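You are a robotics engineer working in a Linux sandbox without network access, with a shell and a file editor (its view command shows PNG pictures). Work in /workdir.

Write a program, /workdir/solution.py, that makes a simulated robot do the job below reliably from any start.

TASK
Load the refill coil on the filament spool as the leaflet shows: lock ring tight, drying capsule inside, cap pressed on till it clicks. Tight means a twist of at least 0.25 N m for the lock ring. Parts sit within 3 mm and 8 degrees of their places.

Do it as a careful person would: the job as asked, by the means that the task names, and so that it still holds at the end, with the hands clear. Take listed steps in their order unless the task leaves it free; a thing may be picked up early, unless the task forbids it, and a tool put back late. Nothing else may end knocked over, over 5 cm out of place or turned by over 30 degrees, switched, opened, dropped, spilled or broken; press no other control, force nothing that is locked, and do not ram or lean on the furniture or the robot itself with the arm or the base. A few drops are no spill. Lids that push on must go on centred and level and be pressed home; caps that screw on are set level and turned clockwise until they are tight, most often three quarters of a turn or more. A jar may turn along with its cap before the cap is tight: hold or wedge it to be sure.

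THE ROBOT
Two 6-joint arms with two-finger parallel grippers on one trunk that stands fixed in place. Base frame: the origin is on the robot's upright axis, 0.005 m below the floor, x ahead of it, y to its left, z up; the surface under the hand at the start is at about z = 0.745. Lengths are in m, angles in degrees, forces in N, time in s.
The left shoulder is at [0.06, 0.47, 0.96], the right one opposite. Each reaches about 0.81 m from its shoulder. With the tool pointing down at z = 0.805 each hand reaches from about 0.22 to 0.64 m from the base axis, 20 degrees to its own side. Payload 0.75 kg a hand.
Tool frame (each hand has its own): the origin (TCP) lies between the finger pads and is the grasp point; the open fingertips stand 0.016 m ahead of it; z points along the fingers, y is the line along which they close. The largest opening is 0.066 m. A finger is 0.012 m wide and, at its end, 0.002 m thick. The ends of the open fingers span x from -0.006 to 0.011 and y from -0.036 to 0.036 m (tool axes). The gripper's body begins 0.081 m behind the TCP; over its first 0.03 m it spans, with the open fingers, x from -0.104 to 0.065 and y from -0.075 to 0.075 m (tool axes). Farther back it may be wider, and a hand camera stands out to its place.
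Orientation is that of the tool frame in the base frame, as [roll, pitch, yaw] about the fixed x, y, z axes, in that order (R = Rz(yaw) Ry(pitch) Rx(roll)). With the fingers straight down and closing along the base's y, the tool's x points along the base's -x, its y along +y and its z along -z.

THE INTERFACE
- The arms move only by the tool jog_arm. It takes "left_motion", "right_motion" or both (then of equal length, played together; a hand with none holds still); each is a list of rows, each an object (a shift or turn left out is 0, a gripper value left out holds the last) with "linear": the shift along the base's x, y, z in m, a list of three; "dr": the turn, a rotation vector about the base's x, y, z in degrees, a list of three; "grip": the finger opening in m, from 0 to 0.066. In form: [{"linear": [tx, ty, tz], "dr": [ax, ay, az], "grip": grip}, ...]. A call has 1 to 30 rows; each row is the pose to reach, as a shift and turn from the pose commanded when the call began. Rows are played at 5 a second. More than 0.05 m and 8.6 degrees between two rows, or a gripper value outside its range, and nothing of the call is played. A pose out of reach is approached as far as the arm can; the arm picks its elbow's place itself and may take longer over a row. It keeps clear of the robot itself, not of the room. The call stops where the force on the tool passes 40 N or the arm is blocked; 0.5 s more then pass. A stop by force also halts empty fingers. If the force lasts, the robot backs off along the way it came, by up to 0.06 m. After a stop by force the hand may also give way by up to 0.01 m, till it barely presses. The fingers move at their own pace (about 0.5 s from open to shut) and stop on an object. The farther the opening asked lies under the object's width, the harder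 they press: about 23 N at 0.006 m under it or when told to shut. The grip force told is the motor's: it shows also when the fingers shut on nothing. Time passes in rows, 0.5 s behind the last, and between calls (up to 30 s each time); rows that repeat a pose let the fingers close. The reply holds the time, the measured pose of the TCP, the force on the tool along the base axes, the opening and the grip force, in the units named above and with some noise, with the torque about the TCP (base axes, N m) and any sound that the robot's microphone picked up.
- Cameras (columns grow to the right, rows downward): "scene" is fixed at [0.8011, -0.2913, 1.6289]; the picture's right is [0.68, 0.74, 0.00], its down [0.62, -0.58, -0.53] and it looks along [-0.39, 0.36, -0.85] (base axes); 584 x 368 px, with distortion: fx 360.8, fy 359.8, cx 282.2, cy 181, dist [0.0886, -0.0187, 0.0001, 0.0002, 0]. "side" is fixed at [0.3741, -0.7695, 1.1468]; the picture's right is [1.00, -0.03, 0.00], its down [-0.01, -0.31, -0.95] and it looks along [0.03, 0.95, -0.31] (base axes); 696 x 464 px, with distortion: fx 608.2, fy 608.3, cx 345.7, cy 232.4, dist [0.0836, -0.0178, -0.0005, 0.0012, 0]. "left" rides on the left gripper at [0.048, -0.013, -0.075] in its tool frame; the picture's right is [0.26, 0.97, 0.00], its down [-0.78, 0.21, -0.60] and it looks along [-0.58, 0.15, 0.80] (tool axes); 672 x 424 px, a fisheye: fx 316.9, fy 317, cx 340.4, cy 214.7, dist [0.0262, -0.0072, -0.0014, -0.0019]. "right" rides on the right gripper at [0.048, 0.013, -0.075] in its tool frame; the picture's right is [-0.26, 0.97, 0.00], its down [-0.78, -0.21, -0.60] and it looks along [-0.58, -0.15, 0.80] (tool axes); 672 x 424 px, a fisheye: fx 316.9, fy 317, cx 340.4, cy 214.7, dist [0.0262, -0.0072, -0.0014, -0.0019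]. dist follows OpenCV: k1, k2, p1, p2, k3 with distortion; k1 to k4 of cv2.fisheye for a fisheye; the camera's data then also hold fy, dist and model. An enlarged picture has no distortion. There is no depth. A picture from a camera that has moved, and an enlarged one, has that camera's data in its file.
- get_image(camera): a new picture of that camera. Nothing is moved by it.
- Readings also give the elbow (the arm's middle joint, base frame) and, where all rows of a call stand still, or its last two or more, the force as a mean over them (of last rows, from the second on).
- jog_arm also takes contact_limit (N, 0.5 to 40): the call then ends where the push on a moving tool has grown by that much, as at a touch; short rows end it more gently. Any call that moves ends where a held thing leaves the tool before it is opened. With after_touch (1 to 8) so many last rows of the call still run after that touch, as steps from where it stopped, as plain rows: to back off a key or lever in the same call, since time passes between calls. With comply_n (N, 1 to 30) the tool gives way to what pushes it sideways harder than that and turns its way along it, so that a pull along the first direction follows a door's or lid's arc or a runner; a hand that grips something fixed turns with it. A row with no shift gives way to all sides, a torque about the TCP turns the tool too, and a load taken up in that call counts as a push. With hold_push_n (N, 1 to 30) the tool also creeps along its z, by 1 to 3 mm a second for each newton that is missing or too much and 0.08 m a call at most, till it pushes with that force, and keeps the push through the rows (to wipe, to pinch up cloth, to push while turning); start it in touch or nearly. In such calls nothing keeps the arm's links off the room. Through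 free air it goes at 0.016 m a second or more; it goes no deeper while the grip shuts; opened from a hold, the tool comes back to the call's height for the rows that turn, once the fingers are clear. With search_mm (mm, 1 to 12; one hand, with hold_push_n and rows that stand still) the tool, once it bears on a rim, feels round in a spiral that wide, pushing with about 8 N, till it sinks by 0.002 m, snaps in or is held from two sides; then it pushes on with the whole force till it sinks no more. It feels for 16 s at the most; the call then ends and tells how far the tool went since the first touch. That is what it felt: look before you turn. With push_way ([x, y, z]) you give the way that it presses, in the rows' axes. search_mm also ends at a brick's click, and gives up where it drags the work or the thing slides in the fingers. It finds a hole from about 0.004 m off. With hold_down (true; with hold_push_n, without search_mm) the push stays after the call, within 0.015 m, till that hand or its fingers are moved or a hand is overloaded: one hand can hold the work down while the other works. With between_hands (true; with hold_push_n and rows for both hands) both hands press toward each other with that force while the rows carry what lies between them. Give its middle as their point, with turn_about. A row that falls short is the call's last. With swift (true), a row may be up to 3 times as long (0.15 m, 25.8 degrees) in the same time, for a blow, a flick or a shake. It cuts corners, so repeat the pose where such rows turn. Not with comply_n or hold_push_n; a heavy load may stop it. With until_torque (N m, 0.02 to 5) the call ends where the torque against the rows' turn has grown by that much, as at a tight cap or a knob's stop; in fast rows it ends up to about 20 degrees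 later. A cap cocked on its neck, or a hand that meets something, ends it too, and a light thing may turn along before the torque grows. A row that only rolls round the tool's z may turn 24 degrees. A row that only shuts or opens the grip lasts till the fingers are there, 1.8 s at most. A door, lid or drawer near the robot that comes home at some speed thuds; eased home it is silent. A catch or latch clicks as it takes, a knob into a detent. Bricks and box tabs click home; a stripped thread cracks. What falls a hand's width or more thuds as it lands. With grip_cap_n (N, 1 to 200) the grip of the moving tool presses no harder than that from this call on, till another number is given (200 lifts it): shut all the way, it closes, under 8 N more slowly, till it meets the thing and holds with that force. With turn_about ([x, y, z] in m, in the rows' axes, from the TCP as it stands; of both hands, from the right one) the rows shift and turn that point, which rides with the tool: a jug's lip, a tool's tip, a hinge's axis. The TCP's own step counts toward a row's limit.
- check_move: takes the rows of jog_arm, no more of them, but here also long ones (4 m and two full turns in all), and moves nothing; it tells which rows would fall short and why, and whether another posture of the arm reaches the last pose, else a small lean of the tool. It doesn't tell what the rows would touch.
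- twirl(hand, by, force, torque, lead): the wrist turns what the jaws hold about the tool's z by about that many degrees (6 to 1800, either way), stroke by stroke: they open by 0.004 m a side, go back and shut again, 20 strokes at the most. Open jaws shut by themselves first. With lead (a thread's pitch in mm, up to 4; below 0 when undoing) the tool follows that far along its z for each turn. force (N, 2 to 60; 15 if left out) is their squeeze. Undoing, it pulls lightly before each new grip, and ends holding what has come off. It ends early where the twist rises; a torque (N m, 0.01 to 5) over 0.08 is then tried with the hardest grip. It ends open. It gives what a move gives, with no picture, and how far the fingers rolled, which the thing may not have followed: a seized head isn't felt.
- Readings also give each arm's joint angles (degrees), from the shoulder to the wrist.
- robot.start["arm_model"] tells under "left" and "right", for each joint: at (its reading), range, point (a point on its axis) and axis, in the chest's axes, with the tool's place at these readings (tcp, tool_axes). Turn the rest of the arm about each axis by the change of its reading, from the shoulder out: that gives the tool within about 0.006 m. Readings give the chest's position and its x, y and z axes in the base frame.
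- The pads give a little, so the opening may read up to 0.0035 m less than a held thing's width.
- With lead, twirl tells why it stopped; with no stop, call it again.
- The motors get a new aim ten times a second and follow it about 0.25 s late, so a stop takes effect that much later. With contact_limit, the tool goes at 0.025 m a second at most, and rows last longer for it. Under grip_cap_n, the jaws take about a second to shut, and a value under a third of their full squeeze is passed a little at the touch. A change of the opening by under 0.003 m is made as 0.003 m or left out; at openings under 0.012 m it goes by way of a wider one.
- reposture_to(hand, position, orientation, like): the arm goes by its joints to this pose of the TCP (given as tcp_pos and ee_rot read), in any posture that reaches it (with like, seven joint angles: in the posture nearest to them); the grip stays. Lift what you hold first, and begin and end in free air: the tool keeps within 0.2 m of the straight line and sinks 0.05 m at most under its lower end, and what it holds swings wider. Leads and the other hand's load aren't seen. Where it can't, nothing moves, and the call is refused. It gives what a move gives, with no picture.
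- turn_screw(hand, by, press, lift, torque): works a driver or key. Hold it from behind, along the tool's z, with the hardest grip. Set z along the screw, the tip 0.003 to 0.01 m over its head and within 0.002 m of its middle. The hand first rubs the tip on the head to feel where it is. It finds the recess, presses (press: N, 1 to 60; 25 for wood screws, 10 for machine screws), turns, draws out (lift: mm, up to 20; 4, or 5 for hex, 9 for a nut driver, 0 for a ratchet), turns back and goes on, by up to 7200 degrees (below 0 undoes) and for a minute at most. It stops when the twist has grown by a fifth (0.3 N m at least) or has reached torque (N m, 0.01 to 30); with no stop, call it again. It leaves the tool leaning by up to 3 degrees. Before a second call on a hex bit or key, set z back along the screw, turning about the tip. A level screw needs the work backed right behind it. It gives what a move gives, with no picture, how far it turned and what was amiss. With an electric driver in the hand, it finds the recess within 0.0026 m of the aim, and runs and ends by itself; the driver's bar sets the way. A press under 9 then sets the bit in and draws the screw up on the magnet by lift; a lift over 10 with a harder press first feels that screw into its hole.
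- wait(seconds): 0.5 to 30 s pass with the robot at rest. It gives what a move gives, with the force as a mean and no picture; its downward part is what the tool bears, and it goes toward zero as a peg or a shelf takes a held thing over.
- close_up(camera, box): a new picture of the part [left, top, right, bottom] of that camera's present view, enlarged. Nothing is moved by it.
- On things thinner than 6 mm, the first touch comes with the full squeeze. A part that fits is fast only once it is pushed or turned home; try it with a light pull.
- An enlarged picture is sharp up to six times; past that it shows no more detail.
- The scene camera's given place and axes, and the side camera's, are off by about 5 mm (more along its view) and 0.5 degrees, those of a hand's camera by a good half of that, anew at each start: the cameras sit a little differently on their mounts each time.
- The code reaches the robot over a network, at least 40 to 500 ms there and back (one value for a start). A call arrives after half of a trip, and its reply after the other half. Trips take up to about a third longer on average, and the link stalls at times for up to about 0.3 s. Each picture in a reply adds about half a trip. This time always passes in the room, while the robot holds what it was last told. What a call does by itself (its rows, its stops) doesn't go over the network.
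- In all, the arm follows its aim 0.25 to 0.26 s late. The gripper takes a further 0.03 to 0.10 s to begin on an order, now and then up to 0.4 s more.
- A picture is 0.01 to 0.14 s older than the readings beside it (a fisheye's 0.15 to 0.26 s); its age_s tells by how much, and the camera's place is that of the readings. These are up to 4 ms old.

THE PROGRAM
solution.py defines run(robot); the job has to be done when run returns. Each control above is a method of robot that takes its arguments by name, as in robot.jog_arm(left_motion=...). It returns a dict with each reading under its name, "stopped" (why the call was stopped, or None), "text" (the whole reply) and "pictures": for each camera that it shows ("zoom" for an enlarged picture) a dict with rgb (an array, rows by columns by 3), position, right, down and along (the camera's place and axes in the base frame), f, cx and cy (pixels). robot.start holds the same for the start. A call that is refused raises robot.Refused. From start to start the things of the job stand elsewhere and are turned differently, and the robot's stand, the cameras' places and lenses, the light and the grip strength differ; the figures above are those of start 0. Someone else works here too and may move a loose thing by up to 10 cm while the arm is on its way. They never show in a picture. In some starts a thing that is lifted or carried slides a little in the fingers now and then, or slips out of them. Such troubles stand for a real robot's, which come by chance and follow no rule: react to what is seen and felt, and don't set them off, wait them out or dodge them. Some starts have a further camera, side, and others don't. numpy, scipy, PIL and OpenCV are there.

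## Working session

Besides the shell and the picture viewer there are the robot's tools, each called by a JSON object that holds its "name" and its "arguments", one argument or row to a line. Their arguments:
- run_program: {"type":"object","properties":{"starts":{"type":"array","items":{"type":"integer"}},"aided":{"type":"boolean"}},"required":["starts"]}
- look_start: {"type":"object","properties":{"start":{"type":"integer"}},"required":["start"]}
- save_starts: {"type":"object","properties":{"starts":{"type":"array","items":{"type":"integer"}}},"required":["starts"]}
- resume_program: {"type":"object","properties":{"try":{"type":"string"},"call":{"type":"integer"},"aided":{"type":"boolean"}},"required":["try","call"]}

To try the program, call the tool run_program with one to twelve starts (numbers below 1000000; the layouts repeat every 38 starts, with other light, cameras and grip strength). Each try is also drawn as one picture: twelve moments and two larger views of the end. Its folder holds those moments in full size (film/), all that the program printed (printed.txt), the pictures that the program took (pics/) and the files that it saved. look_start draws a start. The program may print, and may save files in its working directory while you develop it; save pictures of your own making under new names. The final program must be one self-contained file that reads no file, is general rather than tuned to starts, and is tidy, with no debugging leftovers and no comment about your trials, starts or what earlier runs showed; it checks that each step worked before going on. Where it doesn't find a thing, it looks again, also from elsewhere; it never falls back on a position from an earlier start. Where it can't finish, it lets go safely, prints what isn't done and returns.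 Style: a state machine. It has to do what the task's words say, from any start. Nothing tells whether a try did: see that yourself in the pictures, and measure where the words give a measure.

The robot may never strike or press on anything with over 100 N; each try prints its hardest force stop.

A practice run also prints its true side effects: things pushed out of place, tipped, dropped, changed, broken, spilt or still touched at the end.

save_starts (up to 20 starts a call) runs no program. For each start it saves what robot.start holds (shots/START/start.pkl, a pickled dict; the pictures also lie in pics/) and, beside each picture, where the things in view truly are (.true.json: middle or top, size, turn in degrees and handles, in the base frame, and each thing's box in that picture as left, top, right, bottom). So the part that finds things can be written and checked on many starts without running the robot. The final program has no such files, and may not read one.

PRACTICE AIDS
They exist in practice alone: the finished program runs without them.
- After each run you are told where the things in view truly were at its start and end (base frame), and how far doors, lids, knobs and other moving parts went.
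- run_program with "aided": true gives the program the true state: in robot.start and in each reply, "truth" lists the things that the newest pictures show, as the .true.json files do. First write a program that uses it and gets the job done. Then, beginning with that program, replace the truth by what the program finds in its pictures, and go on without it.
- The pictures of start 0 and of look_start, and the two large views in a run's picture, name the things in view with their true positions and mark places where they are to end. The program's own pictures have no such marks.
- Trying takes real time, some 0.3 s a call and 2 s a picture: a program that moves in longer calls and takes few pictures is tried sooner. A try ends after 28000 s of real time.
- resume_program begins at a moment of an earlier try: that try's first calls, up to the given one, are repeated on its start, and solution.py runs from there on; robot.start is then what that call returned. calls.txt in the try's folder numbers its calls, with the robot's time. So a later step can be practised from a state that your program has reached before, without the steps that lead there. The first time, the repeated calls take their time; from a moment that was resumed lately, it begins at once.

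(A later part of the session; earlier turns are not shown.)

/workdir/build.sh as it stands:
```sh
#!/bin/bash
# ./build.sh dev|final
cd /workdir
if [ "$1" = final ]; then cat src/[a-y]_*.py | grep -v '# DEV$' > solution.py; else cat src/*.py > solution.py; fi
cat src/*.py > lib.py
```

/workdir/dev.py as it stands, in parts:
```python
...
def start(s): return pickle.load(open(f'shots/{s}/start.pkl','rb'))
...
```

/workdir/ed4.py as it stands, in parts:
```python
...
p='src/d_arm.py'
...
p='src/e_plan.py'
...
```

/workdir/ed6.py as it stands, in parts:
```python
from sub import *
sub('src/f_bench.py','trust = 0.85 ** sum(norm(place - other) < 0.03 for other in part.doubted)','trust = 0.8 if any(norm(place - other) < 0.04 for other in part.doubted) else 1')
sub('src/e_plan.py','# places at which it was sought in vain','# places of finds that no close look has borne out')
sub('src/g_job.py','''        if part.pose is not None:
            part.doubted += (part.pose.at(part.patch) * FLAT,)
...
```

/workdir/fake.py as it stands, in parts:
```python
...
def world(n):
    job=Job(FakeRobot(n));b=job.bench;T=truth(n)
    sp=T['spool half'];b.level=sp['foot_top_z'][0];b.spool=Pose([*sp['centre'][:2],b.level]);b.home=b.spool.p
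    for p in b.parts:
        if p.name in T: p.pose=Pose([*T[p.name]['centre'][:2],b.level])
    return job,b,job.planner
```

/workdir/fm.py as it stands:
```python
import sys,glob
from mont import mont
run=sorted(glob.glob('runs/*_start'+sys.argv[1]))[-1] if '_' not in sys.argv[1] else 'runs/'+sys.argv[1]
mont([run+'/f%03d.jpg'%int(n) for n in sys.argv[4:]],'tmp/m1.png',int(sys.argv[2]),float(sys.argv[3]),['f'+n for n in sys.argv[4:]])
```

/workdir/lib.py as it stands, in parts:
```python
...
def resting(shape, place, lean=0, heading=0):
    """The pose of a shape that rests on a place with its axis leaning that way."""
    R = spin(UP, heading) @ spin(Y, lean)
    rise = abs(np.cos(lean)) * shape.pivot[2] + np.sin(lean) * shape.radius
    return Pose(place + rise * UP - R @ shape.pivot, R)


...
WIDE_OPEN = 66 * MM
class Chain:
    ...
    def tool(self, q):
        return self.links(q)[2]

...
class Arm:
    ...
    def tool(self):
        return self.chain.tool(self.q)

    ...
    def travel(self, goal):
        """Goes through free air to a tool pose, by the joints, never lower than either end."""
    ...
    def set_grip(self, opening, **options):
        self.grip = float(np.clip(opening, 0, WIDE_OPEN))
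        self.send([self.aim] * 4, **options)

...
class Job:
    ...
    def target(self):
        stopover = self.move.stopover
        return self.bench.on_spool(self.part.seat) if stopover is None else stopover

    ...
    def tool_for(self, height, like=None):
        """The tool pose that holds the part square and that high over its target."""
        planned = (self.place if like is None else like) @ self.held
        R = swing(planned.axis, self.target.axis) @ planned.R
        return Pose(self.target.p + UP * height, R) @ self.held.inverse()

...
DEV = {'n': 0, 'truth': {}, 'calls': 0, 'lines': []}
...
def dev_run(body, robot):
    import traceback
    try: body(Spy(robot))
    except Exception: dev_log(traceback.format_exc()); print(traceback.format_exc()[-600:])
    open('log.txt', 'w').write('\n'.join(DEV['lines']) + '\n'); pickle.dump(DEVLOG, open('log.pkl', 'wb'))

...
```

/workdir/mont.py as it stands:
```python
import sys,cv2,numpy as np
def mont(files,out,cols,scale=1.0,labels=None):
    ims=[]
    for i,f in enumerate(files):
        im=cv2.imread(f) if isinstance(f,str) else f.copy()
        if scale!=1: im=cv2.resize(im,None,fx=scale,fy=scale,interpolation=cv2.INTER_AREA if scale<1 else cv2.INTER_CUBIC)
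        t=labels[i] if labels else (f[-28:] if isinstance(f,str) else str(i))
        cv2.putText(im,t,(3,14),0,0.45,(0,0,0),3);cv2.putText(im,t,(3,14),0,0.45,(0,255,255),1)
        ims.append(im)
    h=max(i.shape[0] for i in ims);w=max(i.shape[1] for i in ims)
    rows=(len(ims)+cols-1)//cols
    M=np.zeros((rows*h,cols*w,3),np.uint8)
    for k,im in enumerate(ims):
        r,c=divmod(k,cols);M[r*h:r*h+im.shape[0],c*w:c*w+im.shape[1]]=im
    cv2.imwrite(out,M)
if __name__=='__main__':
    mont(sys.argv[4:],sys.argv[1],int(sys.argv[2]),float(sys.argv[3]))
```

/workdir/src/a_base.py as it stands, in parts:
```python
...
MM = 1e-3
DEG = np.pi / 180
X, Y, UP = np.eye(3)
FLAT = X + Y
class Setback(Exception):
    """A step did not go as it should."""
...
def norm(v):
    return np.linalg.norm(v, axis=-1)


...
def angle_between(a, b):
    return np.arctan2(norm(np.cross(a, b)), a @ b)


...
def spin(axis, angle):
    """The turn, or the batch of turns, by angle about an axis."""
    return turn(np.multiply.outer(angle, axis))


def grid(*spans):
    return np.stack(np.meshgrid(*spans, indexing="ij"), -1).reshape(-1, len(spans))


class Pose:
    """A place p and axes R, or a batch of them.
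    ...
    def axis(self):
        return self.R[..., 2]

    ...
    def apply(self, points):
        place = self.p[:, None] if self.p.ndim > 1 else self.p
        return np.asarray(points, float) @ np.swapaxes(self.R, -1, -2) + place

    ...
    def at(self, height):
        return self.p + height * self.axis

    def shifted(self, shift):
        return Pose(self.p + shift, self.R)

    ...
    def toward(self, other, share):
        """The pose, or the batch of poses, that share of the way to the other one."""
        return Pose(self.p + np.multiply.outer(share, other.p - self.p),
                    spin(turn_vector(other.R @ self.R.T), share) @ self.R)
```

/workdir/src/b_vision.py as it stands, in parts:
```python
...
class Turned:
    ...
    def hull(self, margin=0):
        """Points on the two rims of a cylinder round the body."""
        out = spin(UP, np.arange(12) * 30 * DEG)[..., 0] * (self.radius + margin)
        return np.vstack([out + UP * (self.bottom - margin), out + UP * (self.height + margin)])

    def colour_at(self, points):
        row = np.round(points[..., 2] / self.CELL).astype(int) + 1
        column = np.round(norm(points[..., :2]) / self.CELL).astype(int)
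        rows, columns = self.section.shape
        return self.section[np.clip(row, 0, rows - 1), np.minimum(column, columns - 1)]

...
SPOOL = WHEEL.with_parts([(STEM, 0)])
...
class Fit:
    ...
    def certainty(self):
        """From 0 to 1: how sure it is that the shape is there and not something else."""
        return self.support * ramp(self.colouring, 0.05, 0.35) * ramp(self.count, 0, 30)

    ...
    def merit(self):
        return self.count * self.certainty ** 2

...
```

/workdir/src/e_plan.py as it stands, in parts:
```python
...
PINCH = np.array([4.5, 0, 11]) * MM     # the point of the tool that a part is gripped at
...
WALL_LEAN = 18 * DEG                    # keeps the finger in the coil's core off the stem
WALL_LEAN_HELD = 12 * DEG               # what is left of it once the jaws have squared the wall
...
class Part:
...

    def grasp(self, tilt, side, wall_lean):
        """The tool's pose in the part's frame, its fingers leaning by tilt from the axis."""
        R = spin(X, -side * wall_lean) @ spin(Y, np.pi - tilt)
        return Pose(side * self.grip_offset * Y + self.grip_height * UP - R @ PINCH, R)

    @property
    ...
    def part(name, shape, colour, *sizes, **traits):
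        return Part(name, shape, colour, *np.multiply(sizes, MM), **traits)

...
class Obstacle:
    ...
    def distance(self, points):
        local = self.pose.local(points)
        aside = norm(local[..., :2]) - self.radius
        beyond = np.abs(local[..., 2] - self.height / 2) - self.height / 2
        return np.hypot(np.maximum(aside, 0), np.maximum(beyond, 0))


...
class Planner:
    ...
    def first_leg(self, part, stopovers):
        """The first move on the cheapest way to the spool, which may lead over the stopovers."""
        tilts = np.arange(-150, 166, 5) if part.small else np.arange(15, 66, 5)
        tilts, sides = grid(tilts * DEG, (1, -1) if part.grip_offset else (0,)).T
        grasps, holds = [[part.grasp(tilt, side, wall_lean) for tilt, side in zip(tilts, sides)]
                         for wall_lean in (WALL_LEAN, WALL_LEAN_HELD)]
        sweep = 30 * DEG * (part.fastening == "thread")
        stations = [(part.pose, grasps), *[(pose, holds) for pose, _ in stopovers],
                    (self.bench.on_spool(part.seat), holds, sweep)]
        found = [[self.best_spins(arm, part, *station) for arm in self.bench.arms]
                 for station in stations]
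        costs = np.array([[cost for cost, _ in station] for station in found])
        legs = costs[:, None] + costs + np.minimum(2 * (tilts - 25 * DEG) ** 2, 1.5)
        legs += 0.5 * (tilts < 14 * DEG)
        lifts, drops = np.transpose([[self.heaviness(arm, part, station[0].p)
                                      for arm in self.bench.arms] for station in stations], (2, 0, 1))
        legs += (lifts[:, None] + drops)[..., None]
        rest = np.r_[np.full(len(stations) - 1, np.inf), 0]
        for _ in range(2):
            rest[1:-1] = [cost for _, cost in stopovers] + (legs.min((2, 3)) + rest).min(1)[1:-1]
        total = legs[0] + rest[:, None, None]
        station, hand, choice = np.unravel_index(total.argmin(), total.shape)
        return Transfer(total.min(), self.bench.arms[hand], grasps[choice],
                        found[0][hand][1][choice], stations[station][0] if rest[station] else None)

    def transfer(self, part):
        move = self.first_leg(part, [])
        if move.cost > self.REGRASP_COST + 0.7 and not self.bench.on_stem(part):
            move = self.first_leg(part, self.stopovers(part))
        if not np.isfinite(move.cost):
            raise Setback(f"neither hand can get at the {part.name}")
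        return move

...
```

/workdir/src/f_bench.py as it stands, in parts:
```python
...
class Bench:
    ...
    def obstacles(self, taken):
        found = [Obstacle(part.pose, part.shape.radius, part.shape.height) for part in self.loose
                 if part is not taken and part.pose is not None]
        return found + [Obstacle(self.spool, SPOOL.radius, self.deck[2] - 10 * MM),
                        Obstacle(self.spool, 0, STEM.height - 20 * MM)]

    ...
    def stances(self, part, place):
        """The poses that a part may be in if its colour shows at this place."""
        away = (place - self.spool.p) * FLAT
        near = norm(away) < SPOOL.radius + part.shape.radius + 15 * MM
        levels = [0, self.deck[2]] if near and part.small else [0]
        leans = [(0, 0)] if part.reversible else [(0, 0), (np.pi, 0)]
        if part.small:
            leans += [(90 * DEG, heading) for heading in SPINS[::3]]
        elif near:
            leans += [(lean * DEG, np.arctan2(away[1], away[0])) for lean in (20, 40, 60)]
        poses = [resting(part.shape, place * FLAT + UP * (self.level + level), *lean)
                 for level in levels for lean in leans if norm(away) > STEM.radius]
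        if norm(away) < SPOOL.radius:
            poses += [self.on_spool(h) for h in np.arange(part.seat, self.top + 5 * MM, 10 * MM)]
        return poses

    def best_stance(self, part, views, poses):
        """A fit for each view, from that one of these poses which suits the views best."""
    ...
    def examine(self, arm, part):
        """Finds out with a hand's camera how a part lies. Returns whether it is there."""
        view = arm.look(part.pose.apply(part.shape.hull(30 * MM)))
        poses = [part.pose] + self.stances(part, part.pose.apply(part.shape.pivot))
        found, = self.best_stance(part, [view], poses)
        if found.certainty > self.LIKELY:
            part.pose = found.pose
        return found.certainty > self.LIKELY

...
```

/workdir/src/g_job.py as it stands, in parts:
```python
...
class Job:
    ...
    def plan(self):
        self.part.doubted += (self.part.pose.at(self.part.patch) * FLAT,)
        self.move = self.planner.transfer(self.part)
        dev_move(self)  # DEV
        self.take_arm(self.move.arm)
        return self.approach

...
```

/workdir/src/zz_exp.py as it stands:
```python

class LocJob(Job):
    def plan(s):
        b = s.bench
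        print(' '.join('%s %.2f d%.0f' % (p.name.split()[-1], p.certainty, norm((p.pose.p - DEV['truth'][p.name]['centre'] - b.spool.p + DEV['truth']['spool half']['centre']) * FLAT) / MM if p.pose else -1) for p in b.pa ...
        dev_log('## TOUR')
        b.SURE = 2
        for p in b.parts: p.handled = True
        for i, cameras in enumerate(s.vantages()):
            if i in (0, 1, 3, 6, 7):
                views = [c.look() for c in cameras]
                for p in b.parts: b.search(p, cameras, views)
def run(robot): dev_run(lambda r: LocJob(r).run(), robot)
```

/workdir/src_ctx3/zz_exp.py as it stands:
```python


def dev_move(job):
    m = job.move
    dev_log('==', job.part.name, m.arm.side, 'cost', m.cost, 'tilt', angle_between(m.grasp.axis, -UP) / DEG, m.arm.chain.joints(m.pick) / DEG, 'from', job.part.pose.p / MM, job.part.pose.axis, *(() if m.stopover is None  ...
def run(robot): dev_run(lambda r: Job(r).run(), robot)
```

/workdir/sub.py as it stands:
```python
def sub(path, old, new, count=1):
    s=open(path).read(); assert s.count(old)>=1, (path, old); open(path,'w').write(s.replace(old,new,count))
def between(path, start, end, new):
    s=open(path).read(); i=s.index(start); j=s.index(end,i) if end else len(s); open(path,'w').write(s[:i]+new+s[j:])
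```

View /workdir/tmp/m1.png

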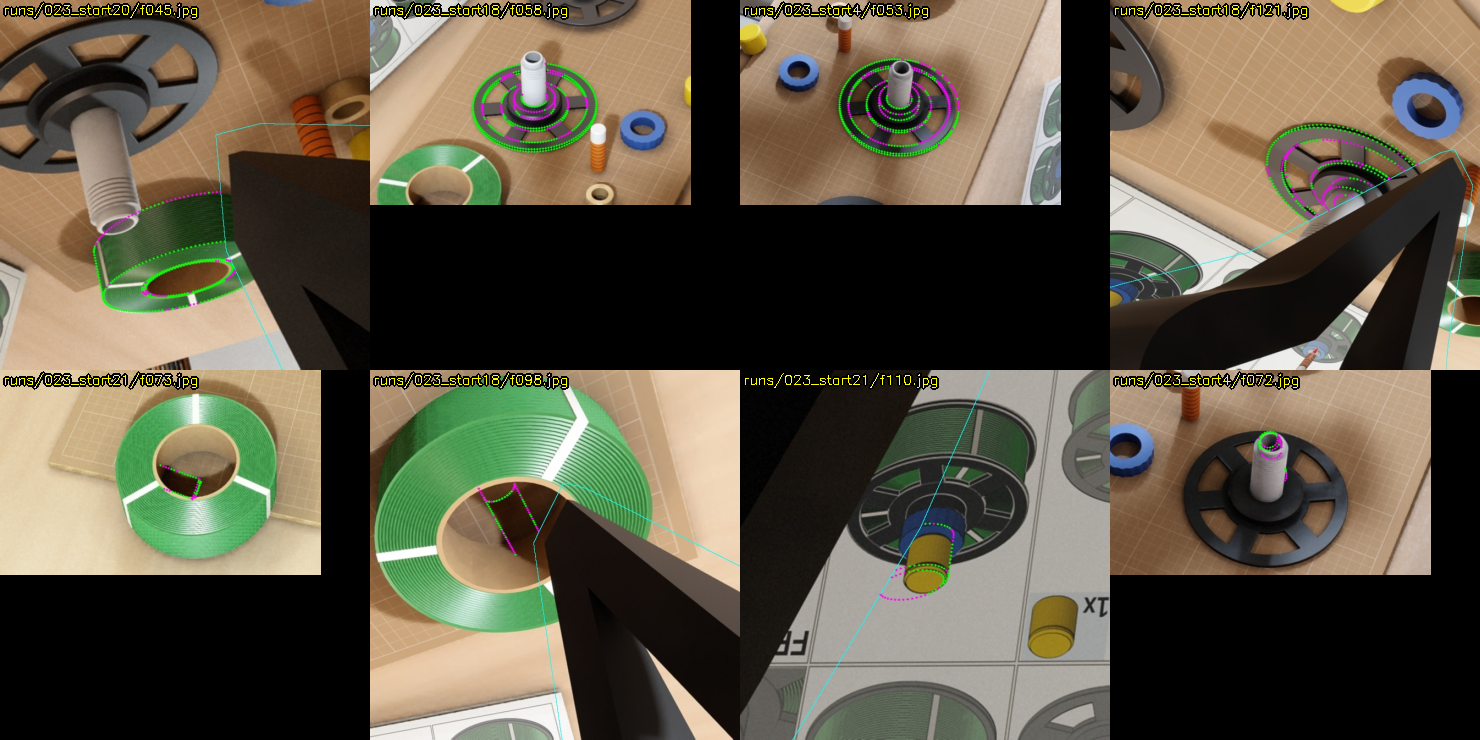

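```bash
cd /workdir && sed -i 's/ramp(self.count, 0, 30)/ramp(self.count, 0, 70)/' src/b_vision.py && ./build.sh dev && awk '/test drop/{f=1} f' runs/022_start20/log.txt | grep -vE "search (stem cap|lock ring) sup 0.9|twist|   h |stack|## " | cut -c1-215 | head -60
```

```text
286   f165 search drying capsule sup 0.61 n 62 err 6.21/0.80 p [417.78  94.79 762.39] lean [-26.3   50.71] T [0.411, 0.118, 0.76] 90 -151.0
286   f166 search drying capsule sup 0.94 n 58 err 4.51/0.66 p [422.07  91.42 757.64] lean [-28.58  49.62] T [0.411, 0.118, 0.76] 90 -151.0
286   f167 search drying capsule sup 0.76 n 29 err 8.04/7.66 p [419.48  94.53 762.3 ] lean [-27.29  50.38] T [0.411, 0.118, 0.76] 90 -151.0
291 == drying capsule left cost 5.725 tilt 55.0 [ -38.6    30.58  122.18 -120.89   14.85  -40.81] from [422.07  91.42 757.64] [-0.5   0.87 -0.03]
294   f173 search drying capsule sup 0.73 n 143 err 1.15/0.36 p [423.58  91.79 753.9 ] lean [-26.54  49.19] T [0.411, 0.118, 0.76] 90 -151.0
294 == drying capsule left cost 3.872 tilt 40.0 [-34.2   30.25 119.39 -93.6   22.34 -70.59] from [423.58  91.79 753.9 ] [-0.46  0.86  0.22]
296   f174 search drying capsule sup 0.76 n 144 err 1.18/0.38 p [423.38  90.91 754.04] lean [-25.53  49.98] T [0.411, 0.118, 0.76] 90 -151.0
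298   f175 drying capsule sup 0.50 n 135 err 0.44/0.25 p [-0.7  -1.64 -2.62] lean [-24.25  50.54] T [0.411, 0.118, 0.76] 90 -151.0
300   f176 drying capsule sup 0.45 n 128 err 0.37/0.22 p [-0.15 -0.56  1.47] lean [-23.74  51.13] T [0.411, 0.118, 0.76] 90 -151.0
310   f178 search drying capsule sup 0.52 n 57 err 6.08/2.20 p [198.62 373.86 769.49] lean [55.18 14.02] T [0.411, 0.118, 0.76] 90 -151.0
315 == drying capsule left cost 1.603 tilt 60.0 [ -8.74  27.66 125.84 -15.29  61.54 -11.44] from [198.62 373.86 769.49] [ 0.96  0.24 -0.11]
318   f184 search drying capsule sup 0.20 n 58 err 4.14/1.23 p [241.07 361.11 818.94] lean [-3.4   6.05] T [0.411, 0.118, 0.76] 90 -151.0
329   f186 search drying capsule sup 0.80 n 94 err 5.47/0.71 p [393.43 142.5  757.24] lean [ 28.32 -49.81] T [0.411, 0.118, 0.76] 90 -151.0
329   f187 search drying capsule sup 0.86 n 90 err 3.99/0.56 p [396.34 137.34 756.65] lean [ 28.17 -49.87] T [0.411, 0.118, 0.76] 90 -151.0
329   f188 search drying capsule sup 0.68 n 38 err 7.93/3.52 p [390.64 144.4  763.71] lean [ 31.53 -47.65] T [0.411, 0.118, 0.76] 90 -151.0
334 == drying capsule left cost 3.829 tilt 80.0 [-50.93  56.03  56.55  11.55  74.48   4.8 ] from [396.34 137.34 756.65] [ 0.49 -0.87  0.03]
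336   f194 search drying capsule sup 0.91 n 191 err 0.52/0.63 p [396.08 140.62 760.32] lean [ 27.72 -50.14] T [0.411, 0.118, 0.76] 90 -151.0
338   f195 drying capsule sup 0.90 n 251 err 0.23/0.29 p [-0.    0.43 -1.07] lean [ 27.67 -50.17] T [0.411, 0.118, 0.76] 90 -151.0
340   f196 drying capsule sup 0.89 n 262 err 0.19/0.25 p [0.45 0.09 0.08] lean [ 27.67 -50.17] T [0.411, 0.118, 0.76] 90 -151.0
343    width 16.3 off [-1.7   0.59  3.52]
345   f197 drying capsule sup 0.76 n 167 err 0.20/0.32 p [0.9  0.21 2.79] lean [ 26.94 -50.54] T [0.411, 0.118, 0.917] 90 -151.0
348   f198 drying capsule sup 0.77 n 167 err 0.20/0.28 p [ 0.37 -0.91  0.3 ] lean [-0.37  2.05] T [0.508, -0.032, 0.884] 1 -95.0
349   f199 stem sup 0.00 n 0 err 2.00/0.10 p [0. 0. 0.] lean [0. 0.] T [0.509, -0.035, 0.793] 0 -96.0
367   f201 drying capsule sup 0.71 n 34 err 2.92/1.76 p [-0.36 -0.17 -0.17] lean [0.21 0.66] T [0.509, -0.034, 0.815] 1 -94.0
371   f202 drying capsule sup 0.63 n 107 err 0.31/0.17 p [-0.92 -1.23 -0.29] lean [ 0.19 -0.42] T [0.509, -0.035, 0.814] 0 -94.0
372   f203 stem sup 0.75 n 230 err 0.15/0.09 p [ 0.68 -0.97  0.01] lean [0.01 0.03] T [0.509, -0.034, 0.793] 0 -96.0
372    OFF drying capsule [ 0.24 -0.67 -0.61] 0.462
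372 == stem cap left cost 0.81 tilt 35.0 [ -54.58   29.38  118.42   76.76   25.43 -116.54] from [384.82 160.56 748.73] [-0.    0.01  1.  ]
377   f205 stem cap sup 0.92 n 347 err 0.05/0.06 p [ 0.53  0.18 -0.13] lean [-0.31  0.04] T [0.382, 0.171, 0.764] 0 65.0
379   f206 stem cap sup 0.98 n 353 err 0.04/0.06 p [ 0.35  0.27 -0.44] lean [-0.3  -0.04] T [0.382, 0.171, 0.764] 0 65.0
381    width 34.2 off [-0.38  0.34 -1.09]
383   f207 stem cap sup 0.98 n 222 err 0.06/0.09 p [-0.02  0.44  0.17] lean [0.01 0.06] T [0.383, 0.171, 0.88] 0 65.0
385    !! 651.6 left None ['heard: thud']
399   f209 search stem cap sup 0.27 n 29 err 6.17/1.50 p [870.22  39.68 777.9 ] lean [-29.7  -48.67] T [0.399, 0.16, 0.769] 90 19.0
399   f210 search stem cap sup 0.57 n 128 err 8.31/0.38 p [866.48  21.07 768.29] lean [-30.67 -44.97] T [0.399, 0.16, 0.769] 90 19.0
399   f211 search stem cap sup 0.25 n 52 err 4.61/1.11 p [839.02  15.88 769.92] lean [-38.53 -39.95] T [0.399, 0.16, 0.769] 90 19.0
411   f216 search stem cap sup 0.57 n 102 err 5.84/0.42 p [ 838.38 -270.15  764.43] lean [-0.94 50.25] T [0.399, 0.16, 0.769] 90 19.0
411   f217 search stem cap sup 0.21 n 35 err 8.13/3.09 p [ 854.68 -285.41  766.51] lean [-37.53  43.07] T [0.399, 0.16, 0.769] 90 19.0
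411   f218 search stem cap sup 0.04 n 7 err 6.96/2.09 p [ 858.1  -294.19  770.14] lean [-27.54  50.19] T [0.399, 0.16, 0.769] 90 19.0
422   f223 search stem cap sup 0.46 n 53 err 5.12/1.93 p [831.59 152.82 769.61] lean [  4.71 -57.04] T [0.399, 0.16, 0.769] 90 19.0
422   f224 search stem cap sup 0.32 n 52 err 7.13/0.93 p [820.86 153.31 767.05] lean [ 17.12 -53.92] T [0.399, 0.16, 0.769] 90 19.0
427 == stem cap left cost 1.687 tilt 50.0 [-31.96  31.07 119.88 -98.4   24.91 -48.  ] from [405.75 136.82 766.16] [-0.31  0.95 -0.  ]
430   f230 search stem cap sup 0.88 n 223 err 0.30/0.17 p [406.43 139.   769.7 ] lean [-17.71  54.49] T [0.399, 0.16, 0.769] 90 19.0
432   f231 stem cap sup 0.87 n 306 err 0.08/0.06 p [0.41 0.14 0.08] lean [-17.79  54.46] T [0.399, 0.16, 0.769] 90 19.0
434   f232 stem cap sup 0.92 n 321 err 0.05/0.06 p [ 0.17  0.05 -0.48] lean [-17.84  54.45] T [0.399, 0.16, 0.769] 90 19.0
436    width 33.9 off [ 0.95 -1.01 -0.25]
438   f233 stem cap sup 0.94 n 225 err 0.07/0.09 p [ 1.17  0.64 -0.03] lean [-18.39  54.26] T [0.402, 0.161, 0.888] 90 20.0
441   f234 stem cap sup 0.95 n 227 err 0.07/0.09 p [ 0.32 -0.03  0.28] lean [-0.06  0.17] T [0.509, -0.034, 0.882] 0 -74.0
442   f235 stem sup 0.70 n 260 err 0.13/0.09 p [ 0.31  0.33 -0.55] lean [-0.07  0.03] T [0.509, -0.034, 0.793] 0 -96.0
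454   f236 stem cap sup 0.93 n 224 err 0.06/0.08 p [-0.29 -0.31  0.03] lean [-0.42  0.13] T [0.509, -0.035, 0.842] 0 -74.0
458   f237 stem cap sup 0.85 n 276 err 0.07/0.07 p [-0.87  0.2  -0.03] lean [-0.04 -0.04] T [0.509, -0.035, 0.842] 0 -75.0
459   f238 stem sup 0.00 n 0 err 2.00/0.10 p [0. 0. 0.] lean [0. 0.] T [0.509, -0.035, 0.793] 0 -96.0
462    pressed 0 [-2.39  3.19  2.83] [-0.51  1.38  1.53]
463    pressed 6 [-2.59  2.41 10.6 ] [0.77 1.04 0.55]
464    !! 799.8 left None ['heard: snap']
464    pressed 12 [-5.13  6.28 15.9 ] [ 0.22  1.79 -0.02]
467   f239 stem cap sup 0.91 n 334 err 0.07/0.07 p [-0.41 -0.01 -1.21] lean [-0.05 -0.05] T [0.509, -0.035, 0.841] 0 -75.0
468   f240 stem sup 0.00 n 0 err 2.00/0.10 p [0. 0. 0.] lean [0. 0.] T [0.509, -0.035, 0.793] 0 -96.0
468    OFF stem cap [ 0.    0.   -0.09] 0.07
```

```bash
cd /workdir && python3 fm.py 022_start20 4 0.55 165 166 173 174 175 194 195 230
```

```text
(no output)
```

View /workdir/tmp/m1.png

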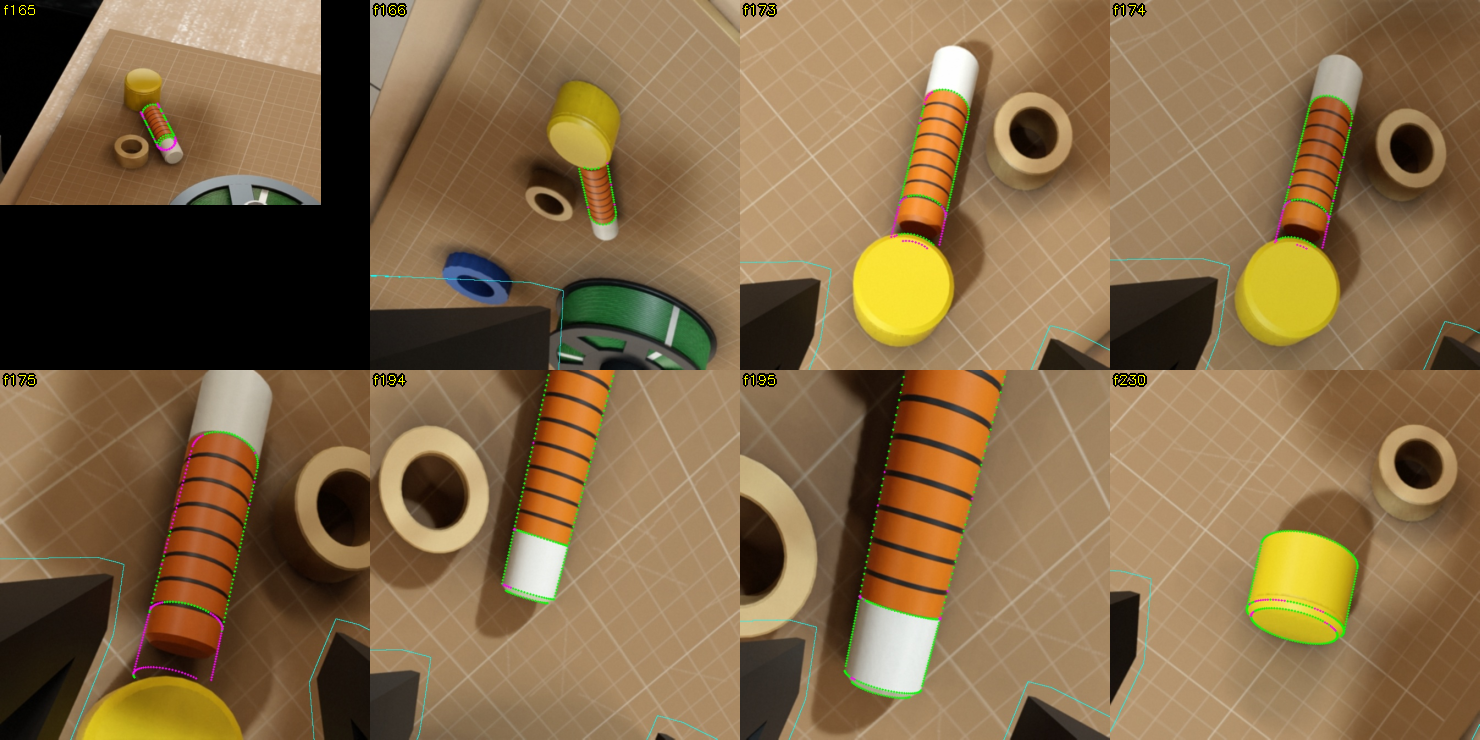

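```bash
cd /workdir && cat > ed7.py <<'E'
from sub import *
sub('src/b_vision.py','''    def colour_at(self, points):''','''    def middle_of(self, colour):
        """The height of the middle of all that has this colour."""
        return np.nonzero(self.section == colour)[0].mean() * self.CELL

    def colour_at(self, points):''')
sub('src/b_vision.py','return self.count * self.certainty ** 2','return self.count * self.support ** 2 * self.colouring')
sub('src/f_bench.py','''        if norm(away) < SPOOL.radius:
            poses +=''','''        middle = part.shape.middle_of(part.colour)
        poses = [pose.shifted((place - pose.at(middle)) * FLAT) for pose in poses]
        if norm(away) < SPOOL.radius:
            poses +=''')
sub('src/f_bench.py','''        poses = [part.pose] + self.stances(part, part.pose.apply(part.shape.pivot))
        found, = self.best_stance(part, [view], poses)''','''        found, = self.best_stance(part, [view], [part.pose] + self.stances(part, part.place))''')
sub('src/g_job.py','self.part.doubted += (self.part.pose.at(self.part.patch) * FLAT,)','self.part.doubted += (self.part.place,)')
sub('src/e_plan.py','''    def grasp(self, tilt, side, wall_lean):
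        """The tool's pose in the part's frame, its fingers leaning by tilt from the axis."""
        R = spin(X, -side * wall_lean) @ spin(Y, np.pi - tilt)
        return Pose(side * self.grip_offset * Y + self.grip_height * UP - R @ PINCH, R)
''','''    def grasp(self, tilt, side, height, wall_lean):
        """The tool's pose in the part's frame, its fingers leaning by tilt from the axis."""
        R = spin(X, -side * wall_lean) @ spin(Y, np.pi - tilt)
        return Pose(side * self.grip_offset * Y + height * UP - R @ PINCH, R)

    def grasp_choices(self):
        """The tilts, sides and heights at which it may be gripped as it lies."""
        tilts = np.arange(-150, 166, 5) if self.small else np.arange(15, 66, 5)
        heights = np.arange(self.grip_height, 5 * MM, -25 * MM)
        return grid(tilts * DEG, (1, -1) if self.grip_offset else (0,),
                    heights if self.small and self.pose.axis[2] < 0.8 else heights[:1])

    @property
    def place(self):
        """Where on the table the middle of its colour is."""
        return self.pose.at(self.shape.middle_of(self.colour)) * FLAT
''')
between('src/e_plan.py','        tilts = np.arange(-150, 166, 5) if part.small','        sweep = 30 * DEG','''        choices = part.grasp_choices()
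        tilts, _, heights = choices.T
        grasps, holds = [[part.grasp(*choice, wall_lean) for choice in choices]
                         for wall_lean in (WALL_LEAN, WALL_LEAN_HELD)]
''')
sub('src/e_plan.py','''        legs = costs[:, None] + costs''','''        costs[-1][:, heights < part.grip_height] = np.inf
        legs = costs[:, None] + costs''')
E
python3 ed7.py && ./build.sh dev && cat > t_plan5.py <<'E'
from fake import *
import time,sys
rng=np.random.default_rng(int(sys.argv[1]))
for it in range(int(sys.argv[2])):
    n=int(rng.integers(28));job,b,pl=world(n)
    k=int(rng.choice([2,3,3,4,4]));part=b.parts[k];b.mounted=b.parts[:k]
    lean={2:0,3:90,4:rng.choice([0,90,180])}[k]*DEG
    while True:
        a=rng.uniform(0,2*np.pi);r=rng.uniform(.08,.14)
        pose=resting(part.shape,b.spool.p+r*np.array([np.cos(a),np.sin(a),0]),lean,rng.uniform(0,2*np.pi))
        pts=pose.apply(np.vstack([part.shape.hull(),part.shape.hull()*(1,1,.5)]))
        if min(o.distance(pts).min() for o in b.obstacles(part))>0: break
    part.pose=pose;t=time.time()
    try:
        m=pl.transfer(part);out='%s %.1f tilt %.0f h %.0f %s'%(m.arm.side,m.cost,angle_between(m.grasp.axis,-UP)/DEG,m.grasp.apply(PINCH)[2]/MM,'stop' if m.stopover else '')
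    except Setback as e: out='FAIL'
    print(n,part.name,int(lean/DEG),'sp',b.spool.p[:2],'a %.0f r %.0f head %.0f'%(a/DEG,r/MM,np.arctan2(*pose.axis[1::-1])/DEG),out,'%.0fs'%(time.time()-t),flush=True)
E
(timeout 500 python3 t_plan5.py 1 20 > tmp/p1.txt &  timeout 500 python3 t_plan5.py 2 20 > tmp/p2.txt; wait); cat tmp/p1.txt tmp/p2.txt
```

```text
13 drying capsule 90 sp [0.54 0.  ] a 52 r 137 head 112 left 2.2 tilt 55 h 61  6s
26 stem cap 90 sp [0.49 0.11] a 298 r 105 head -162 right 10.9 tilt 65 h 15  3s
2 lock ring 0 sp [ 0.5  -0.05] a 109 r 107 head 0 left 2.1 tilt 20 h 10 stop 4s
21 drying capsule 90 sp [0.47 0.04] a 101 r 109 head -7 left 5.3 tilt 115 h 11 stop 9s
20 stem cap 0 sp [ 0.51 -0.04] a 195 r 97 head 0 right 0.3 tilt 20 h 15  0s
20 drying capsule 90 sp [ 0.51 -0.04] a 280 r 117 head -30 right 4.2 tilt 85 h 61  7s
11 lock ring 0 sp [ 0.58 -0.05] a 307 r 116 head 0 right 5.0 tilt 40 h 10  2s
14 drying capsule 90 sp [ 0.54 -0.03] a 183 r 111 head -89 right 2.6 tilt 55 h 61  6s
1 lock ring 0 sp [0.59 0.08] a 246 r 127 head 0 right 2.1 tilt 30 h 10 stop 2s
22 drying capsule 90 sp [ 0.46 -0.12] a 310 r 133 head 170 right 5.6 tilt 65 h 11 stop 11s
17 drying capsule 90 sp [ 0.57 -0.15] a 232 r 123 head -59 right 1.6 tilt 55 h 61  0s
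0 stem cap 0 sp [0.48 0.07] a 77 r 118 head 0 left 0.2 tilt 20 h 15  0s
27 stem cap 180 sp [0.53 0.03] a 174 r 134 head 152 left 5.6 tilt 145 h 15 stop 3s
4 drying capsule 90 sp [0.5  0.03] a 9 r 120 head -29 left 10.1 tilt 125 h 36 stop 9s
26 stem cap 90 sp [0.49 0.11] a 76 r 130 head 23 left 2.3 tilt 65 h 15  3s
24 stem cap 180 sp [ 0.58 -0.16] a 59 r 103 head 114 FAIL 2s
0 stem cap 180 sp [0.48 0.07] a 137 r 124 head -125 left 6.2 tilt 145 h 15 stop 4s
5 lock ring 0 sp [0.49 0.14] a 312 r 118 head 0 left 1.1 tilt 30 h 10  0s
7 drying capsule 90 sp [0.47 0.03] a 71 r 140 head 88 left 1.8 tilt 55 h 61  0s
15 lock ring 0 sp [0.48 0.09] a 211 r 130 head 0 left 0.3 tilt 20 h 10  0s
23 drying capsule 90 sp [ 0.49 -0.03] a 293 r 86 head -144 right 14.2 tilt 80 h 61 stop 10s
8 stem cap 180 sp [ 0.6  -0.01] a 237 r 114 head 54 right 6.1 tilt 145 h 15 stop 1s
20 drying capsule 90 sp [ 0.51 -0.04] a 152 r 118 head -12 left 5.3 tilt 110 h 36 stop 7s
18 stem cap 180 sp [ 0.51 -0.13] a 184 r 133 head -81 right 5.9 tilt 145 h 15 stop 3s
27 drying capsule 90 sp [0.53 0.03] a 170 r 122 head 39 right 5.0 tilt 110 h 11 stop 7s
25 drying capsule 90 sp [0.52 0.07] a 73 r 133 head -115 left 4.3 tilt 80 h 61  8s
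13 stem cap 90 sp [0.54 0.  ] a 146 r 111 head -146 left 3.4 tilt 55 h 15  3s
18 drying capsule 90 sp [ 0.51 -0.13] a 158 r 134 head -139 right 3.1 tilt 65 h 61  8s
2 stem cap 90 sp [ 0.5  -0.05] a 249 r 100 head -172 right 9.5 tilt 65 h 15  3s
13 lock ring 0 sp [0.54 0.  ] a 164 r 134 head 0 right 0.8 tilt 35 h 10  0s
12 drying capsule 90 sp [0.5  0.11] a 213 r 126 head 147 left 2.7 tilt 65 h 61  8s
27 drying capsule 90 sp [0.53 0.03] a 36 r 107 head 176 left 9.0 tilt 60 h 11 stop 7s
17 stem cap 90 sp [ 0.57 -0.15] a 337 r 125 head -153 right 3.9 tilt 50 h 15  2s
14 stem cap 90 sp [ 0.54 -0.03] a 182 r 138 head 82 left 1.6 tilt 50 h 15  0s
3 stem cap 180 sp [0.57 0.05] a 15 r 98 head -26 FAIL 2s
15 drying capsule 90 sp [0.48 0.09] a 298 r 87 head 21 FAIL 10s
14 stem cap 90 sp [ 0.54 -0.03] a 132 r 111 head 2 left 5.4 tilt 105 h 15 stop 2s
12 stem cap 0 sp [0.5  0.11] a 76 r 106 head 0 left 0.4 tilt 20 h 15  0s
7 stem cap 0 sp [0.47 0.03] a 327 r 138 head 0 right 1.0 tilt 40 h 15  0s
7 stem cap 0 sp [0.47 0.03] a 203 r 126 head 0 right 0.1 tilt 25 h 15  0s
```

```bash
cd /workdir && cat > zz_drop.py <<'E'

class DropJob(Job):
    def __init__(s, robot):
        super().__init__(robot)
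        s.rng = np.random.default_rng(int(abs(robot.start['pictures']['scene']['position'][0]) * 1e4))
        s.dropped = set()
    def hover(s):
        if s.part.name not in s.dropped:
            s.dropped.add(s.part.name); arm = s.arm
            goal = s.tool_for(s.bench.carry_level - s.target.p[2])
            mid = arm.tool.toward(goal, s.rng.uniform(0.1, 1))
            arm.travel(mid); arm.set_grip(WIDE_OPEN); s.robot.wait(seconds=3); s.robot.get_image(camera='scene')
            t = DEV['truth'].get(s.part.name)
            raise Setback('test drop %s: %s %s' % (s.part.name, (t['centre'] - s.bench.spool.p) / MM // 1, t['tilt']))
        super().hover()
def run(robot): dev_run(lambda r: DropJob(r).run(), robot)
E
cp zz_drop.py src/zz_exp.py && ./build.sh dev
```

```text
(no output)
```

{"name": "run_program", "arguments": {
  "starts": [57,58,59,63,64,65],
  "aided": true
}}

```text
start 57: the program ran to its end; ended at 123 s after 72 calls; force stops 0; side effects: none; picture: runs/024_start57/film.png
truly, at the start (base frame, m): refill coil middle [0.53, 0.328, 0.767], turned 157.0 degrees; spool flange middle [0.5, -0.097, 0.759], turned -89.0 degrees; drying capsule middle [0.371, 0.182, 0.781], turned 116.0 degrees; lock ring middle [0.355, 0.108, 0.754], turned 31.0 degrees; stem cap middle [0.318, 0.0, 0.76], turned 48.0 degrees; spool half middle [0.496, 0.098, 0.789], turned -89.0 degrees; work board middle [0.451, 0.097, 0.75], turned -89.0 degrees
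truly, at the end (base frame, m): refill coil middle [0.53, 0.328, 0.767], turned 157.0 degrees; spool flange middle [0.5, -0.097, 0.759], turned -89.0 degrees; drying capsule middle [0.371, 0.182, 0.781], turned 116.0 degrees; lock ring middle [0.355, 0.108, 0.754], turned 31.0 degrees; stem cap middle [0.318, 0.0, 0.76], turned 48.0 degrees; spool half middle [0.496, 0.098, 0.789], turned -89.0 degrees; work board middle [0.451, 0.097, 0.75], turned -89.0 degrees
Traceback (most recent call last):
  File "solution.py", line 1945, in dev_run
    try: body(Spy(robot))
         ~~~~^^^^^^^^^^^^
  File "solution.py", line 1963, in <lambda>
    def run(robot): dev_run(lambda r: DropJob(r).run(), robot)
                                      ~~~~~~~~~~~~~~^^
  File "solution.py", line 1448, in run
    state = state()
  File "solution.py", line 1523, in plan
    dev_move(self)  # DEV
    ^^^^^^^^
NameError: name 'dev_move' is not defined. Did you mean: 'dev_log'?

start 58: the program ran to its end; ended at 125 s after 72 calls; force stops 0; side effects: none; picture: runs/024_start58/film.png
truly, at the start (base frame, m): refill coil middle [0.549, 0.203, 0.776], turned 45.0 degrees; spool flange middle [0.35, -0.241, 0.768], turned -105.0 degrees; drying capsule middle [0.409, 0.08, 0.79], turned -55.0 degrees; lock ring middle [0.372, -0.07, 0.763], turned -124.0 degrees; stem cap middle [0.382, 0.171, 0.769], turned 65.0 degrees; work board middle [0.465, -0.03, 0.759], turned -96.0 degrees; spool half middle [0.509, -0.035, 0.798], turned -96.0 degrees
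truly, at the end (base frame, m): refill coil middle [0.549, 0.203, 0.776], turned 45.0 degrees; spool flange middle [0.35, -0.241, 0.768], turned -105.0 degrees; drying capsule middle [0.409, 0.08, 0.79], turned -55.0 degrees; lock ring middle [0.372, -0.07, 0.763], turned -124.0 degrees; stem cap middle [0.382, 0.171, 0.769], turned 65.0 degrees
Traceback (most recent call last):
  File "solution.py", line 1945, in dev_run
    try: body(Spy(robot))
         ~~~~^^^^^^^^^^^^
  File "solution.py", line 1963, in <lambda>
    def run(robot): dev_run(lambda r: DropJob(r).run(), robot)
                                      ~~~~~~~~~~~~~~^^
  File "solution.py", line 1448, in run
    state = state()
  File "solution.py", line 1523, in plan
    dev_move(self)  # DEV
    ^^^^^^^^
NameError: name 'dev_move' is not defined. Did you mean: 'dev_log'?

start 59: the program ran to its end; ended at 120 s after 70 calls; force stops 0; side effects: none; picture: runs/024_start59/film.png
truly, at the start (base frame, m): refill coil middle [0.436, 0.321, 0.772], turned -99.0 degrees; spool flange middle [0.482, -0.151, 0.764], turned -87.0 degrees; drying capsule middle [0.325, 0.077, 0.786], turned 96.0 degrees; lock ring middle [0.334, -0.012, 0.759], turned -23.0 degrees; stem cap middle [0.312, 0.19, 0.765], turned 68.0 degrees; work board middle [0.425, 0.041, 0.755], turned -87.0 degrees; spool half middle [0.47, 0.043, 0.794], turned -87.0 degrees; spool leaflet middle [0.747, -0.027, 0.876], turned -93.0 degrees
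truly, at the end (base frame, m): refill coil middle [0.436, 0.321, 0.772], turned -99.0 degrees; spool flange middle [0.482, -0.151, 0.764], turned -87.0 degrees; drying capsule middle [0.325, 0.077, 0.786], turned 96.0 degrees; lock ring middle [0.334, -0.012, 0.759], turned -23.0 degrees; stem cap middle [0.312, 0.19, 0.765], turned 68.0 degrees
Traceback (most recent call last):
  File "solution.py", line 1945, in dev_run
    try: body(Spy(robot))
         ~~~~^^^^^^^^^^^^
  File "solution.py", line 1963, in <lambda>
    def run(robot): dev_run(lambda r: DropJob(r).run(), robot)
                                      ~~~~~~~~~~~~~~^^
  File "solution.py", line 1448, in run
    state = state()
  File "solution.py", line 1523, in plan
    dev_move(self)  # DEV
    ^^^^^^^^
NameError: name 'dev_move' is not defined. Did you mean: 'dev_log'?

start 63: the program ran to its end; ended at 111 s after 78 calls; force stops 0; side effects: none; picture: runs/024_start63/film.png
truly, at the start (base frame, m): refill coil middle [0.429, 0.282, 0.778], turned 179.0 degrees; spool flange middle [0.463, -0.144, 0.77], turned 86.0 degrees; drying capsule middle [0.384, 0.135, 0.792], turned -86.0 degrees; lock ring middle [0.394, 0.075, 0.765], turned 12.0 degrees; stem cap middle [0.326, -0.064, 0.771], turned 104.0 degrees; work board middle [0.477, 0.062, 0.761], turned -86.0 degrees; spool half middle [0.522, 0.065, 0.8], turned -86.0 degrees
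truly, at the end (base frame, m): refill coil middle [0.429, 0.282, 0.778], turned 179.0 degrees; spool flange middle [0.463, -0.144, 0.77], turned 86.0 degrees; drying capsule middle [0.384, 0.135, 0.792], turned -86.0 degrees; lock ring middle [0.394, 0.075, 0.765], turned 12.0 degrees; stem cap middle [0.326, -0.064, 0.771], turned 104.0 degrees
Traceback (most recent call last):
  File "solution.py", line 1945, in dev_run
    try: body(Spy(robot))
         ~~~~^^^^^^^^^^^^
  File "solution.py", line 1963, in <lambda>
    def run(robot): dev_run(lambda r: DropJob(r).run(), robot)
                                      ~~~~~~~~~~~~~~^^
  File "solution.py", line 1448, in run
    state = state()
  File "solution.py", line 1523, in plan
    dev_move(self)  # DEV
    ^^^^^^^^
NameError: name 'dev_move' is not defined. Did you mean: 'dev_log'?

start 64: the program ran to its end; ended at 106 s after 72 calls; force stops 0; side effects: none; picture: runs/024_start64/film.png
truly, at the start (base frame, m): refill coil middle [0.463, 0.39, 0.766], turned 104.0 degrees; spool flange middle [0.471, -0.075, 0.757], turned -8.0 degrees; drying capsule middle [0.352, 0.191, 0.779], turned -56.0 degrees; lock ring middle [0.35, 0.097, 0.752], turned -87.0 degrees; stem cap middle [0.338, -0.058, 0.759], turned 83.0 degrees; spool half middle [0.49, 0.115, 0.788], turned -87.0 degrees; work board middle [0.445, 0.112, 0.748], turned -87.0 degrees; spool leaflet middle [0.77, 0.184, 0.87], turned -74.0 degrees
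truly, at the end (base frame, m): refill coil middle [0.463, 0.39, 0.766], turned 104.0 degrees; spool flange middle [0.471, -0.075, 0.757], turned -8.0 degrees; drying capsule middle [0.352, 0.191, 0.779], turned -56.0 degrees; lock ring middle [0.35, 0.097, 0.752], turned -87.0 degrees; stem cap middle [0.338, -0.058, 0.759], turned 83.0 degrees; spool half middle [0.49, 0.115, 0.788], turned -87.0 degrees; work board middle [0.445, 0.112, 0.748], turned -87.0 degrees
Traceback (most recent call last):
  File "solution.py", line 1945, in dev_run
    try: body(Spy(robot))
         ~~~~^^^^^^^^^^^^
  File "solution.py", line 1963, in <lambda>
    def run(robot): dev_run(lambda r: DropJob(r).run(), robot)
                                      ~~~~~~~~~~~~~~^^
  File "solution.py", line 1448, in run
    state = state()
  File "solution.py", line 1523, in plan
    dev_move(self)  # DEV
    ^^^^^^^^
NameError: name 'dev_move' is not defined. Did you mean: 'dev_log'?

start 65: the program ran to its end; ended at 97 s after 72 calls; force stops 0; side effects: none; picture: runs/024_start65/film.png
truly, at the start (base frame, m): refill coil middle [0.482, 0.3, 0.761], turned 52.0 degrees; spool flange middle [0.478, -0.175, 0.753], turned -7.0 degrees; drying capsule middle [0.425, 0.152, 0.775], turned 1.0 degrees; lock ring middle [0.39, -0.01, 0.748], turned 45.0 degrees; stem cap middle [0.345, -0.086, 0.754], turned 132.0 degrees; work board middle [0.483, 0.029, 0.744], turned -92.0 degrees; spool half middle [0.528, 0.027, 0.783], turned -92.0 degrees
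truly, at the end (base frame, m): refill coil middle [0.482, 0.3, 0.761], turned 52.0 degrees; spool flange middle [0.478, -0.175, 0.753], turned -7.0 degrees; drying capsule middle [0.425, 0.152, 0.775], turned 1.0 degrees; lock ring middle [0.39, -0.01, 0.748], turned 45.0 degrees; stem cap middle [0.345, -0.086, 0.754], turned 132.0 degrees
Traceback (most recent call last):
  File "solution.py", line 1945, in dev_run
    try: body(Spy(robot))
         ~~~~^^^^^^^^^^^^
  File "solution.py", line 1963, in <lambda>
    def run(robot): dev_run(lambda r: DropJob(r).run(), robot)
                                      ~~~~~~~~~~~~~~^^
  File "solution.py", line 1448, in run
    state = state()
  File "solution.py", line 1523, in plan
    dev_move(self)  # DEV
    ^^^^^^^^
NameError: name 'dev_move' is not defined. Did you mean: 'dev_log'?
```

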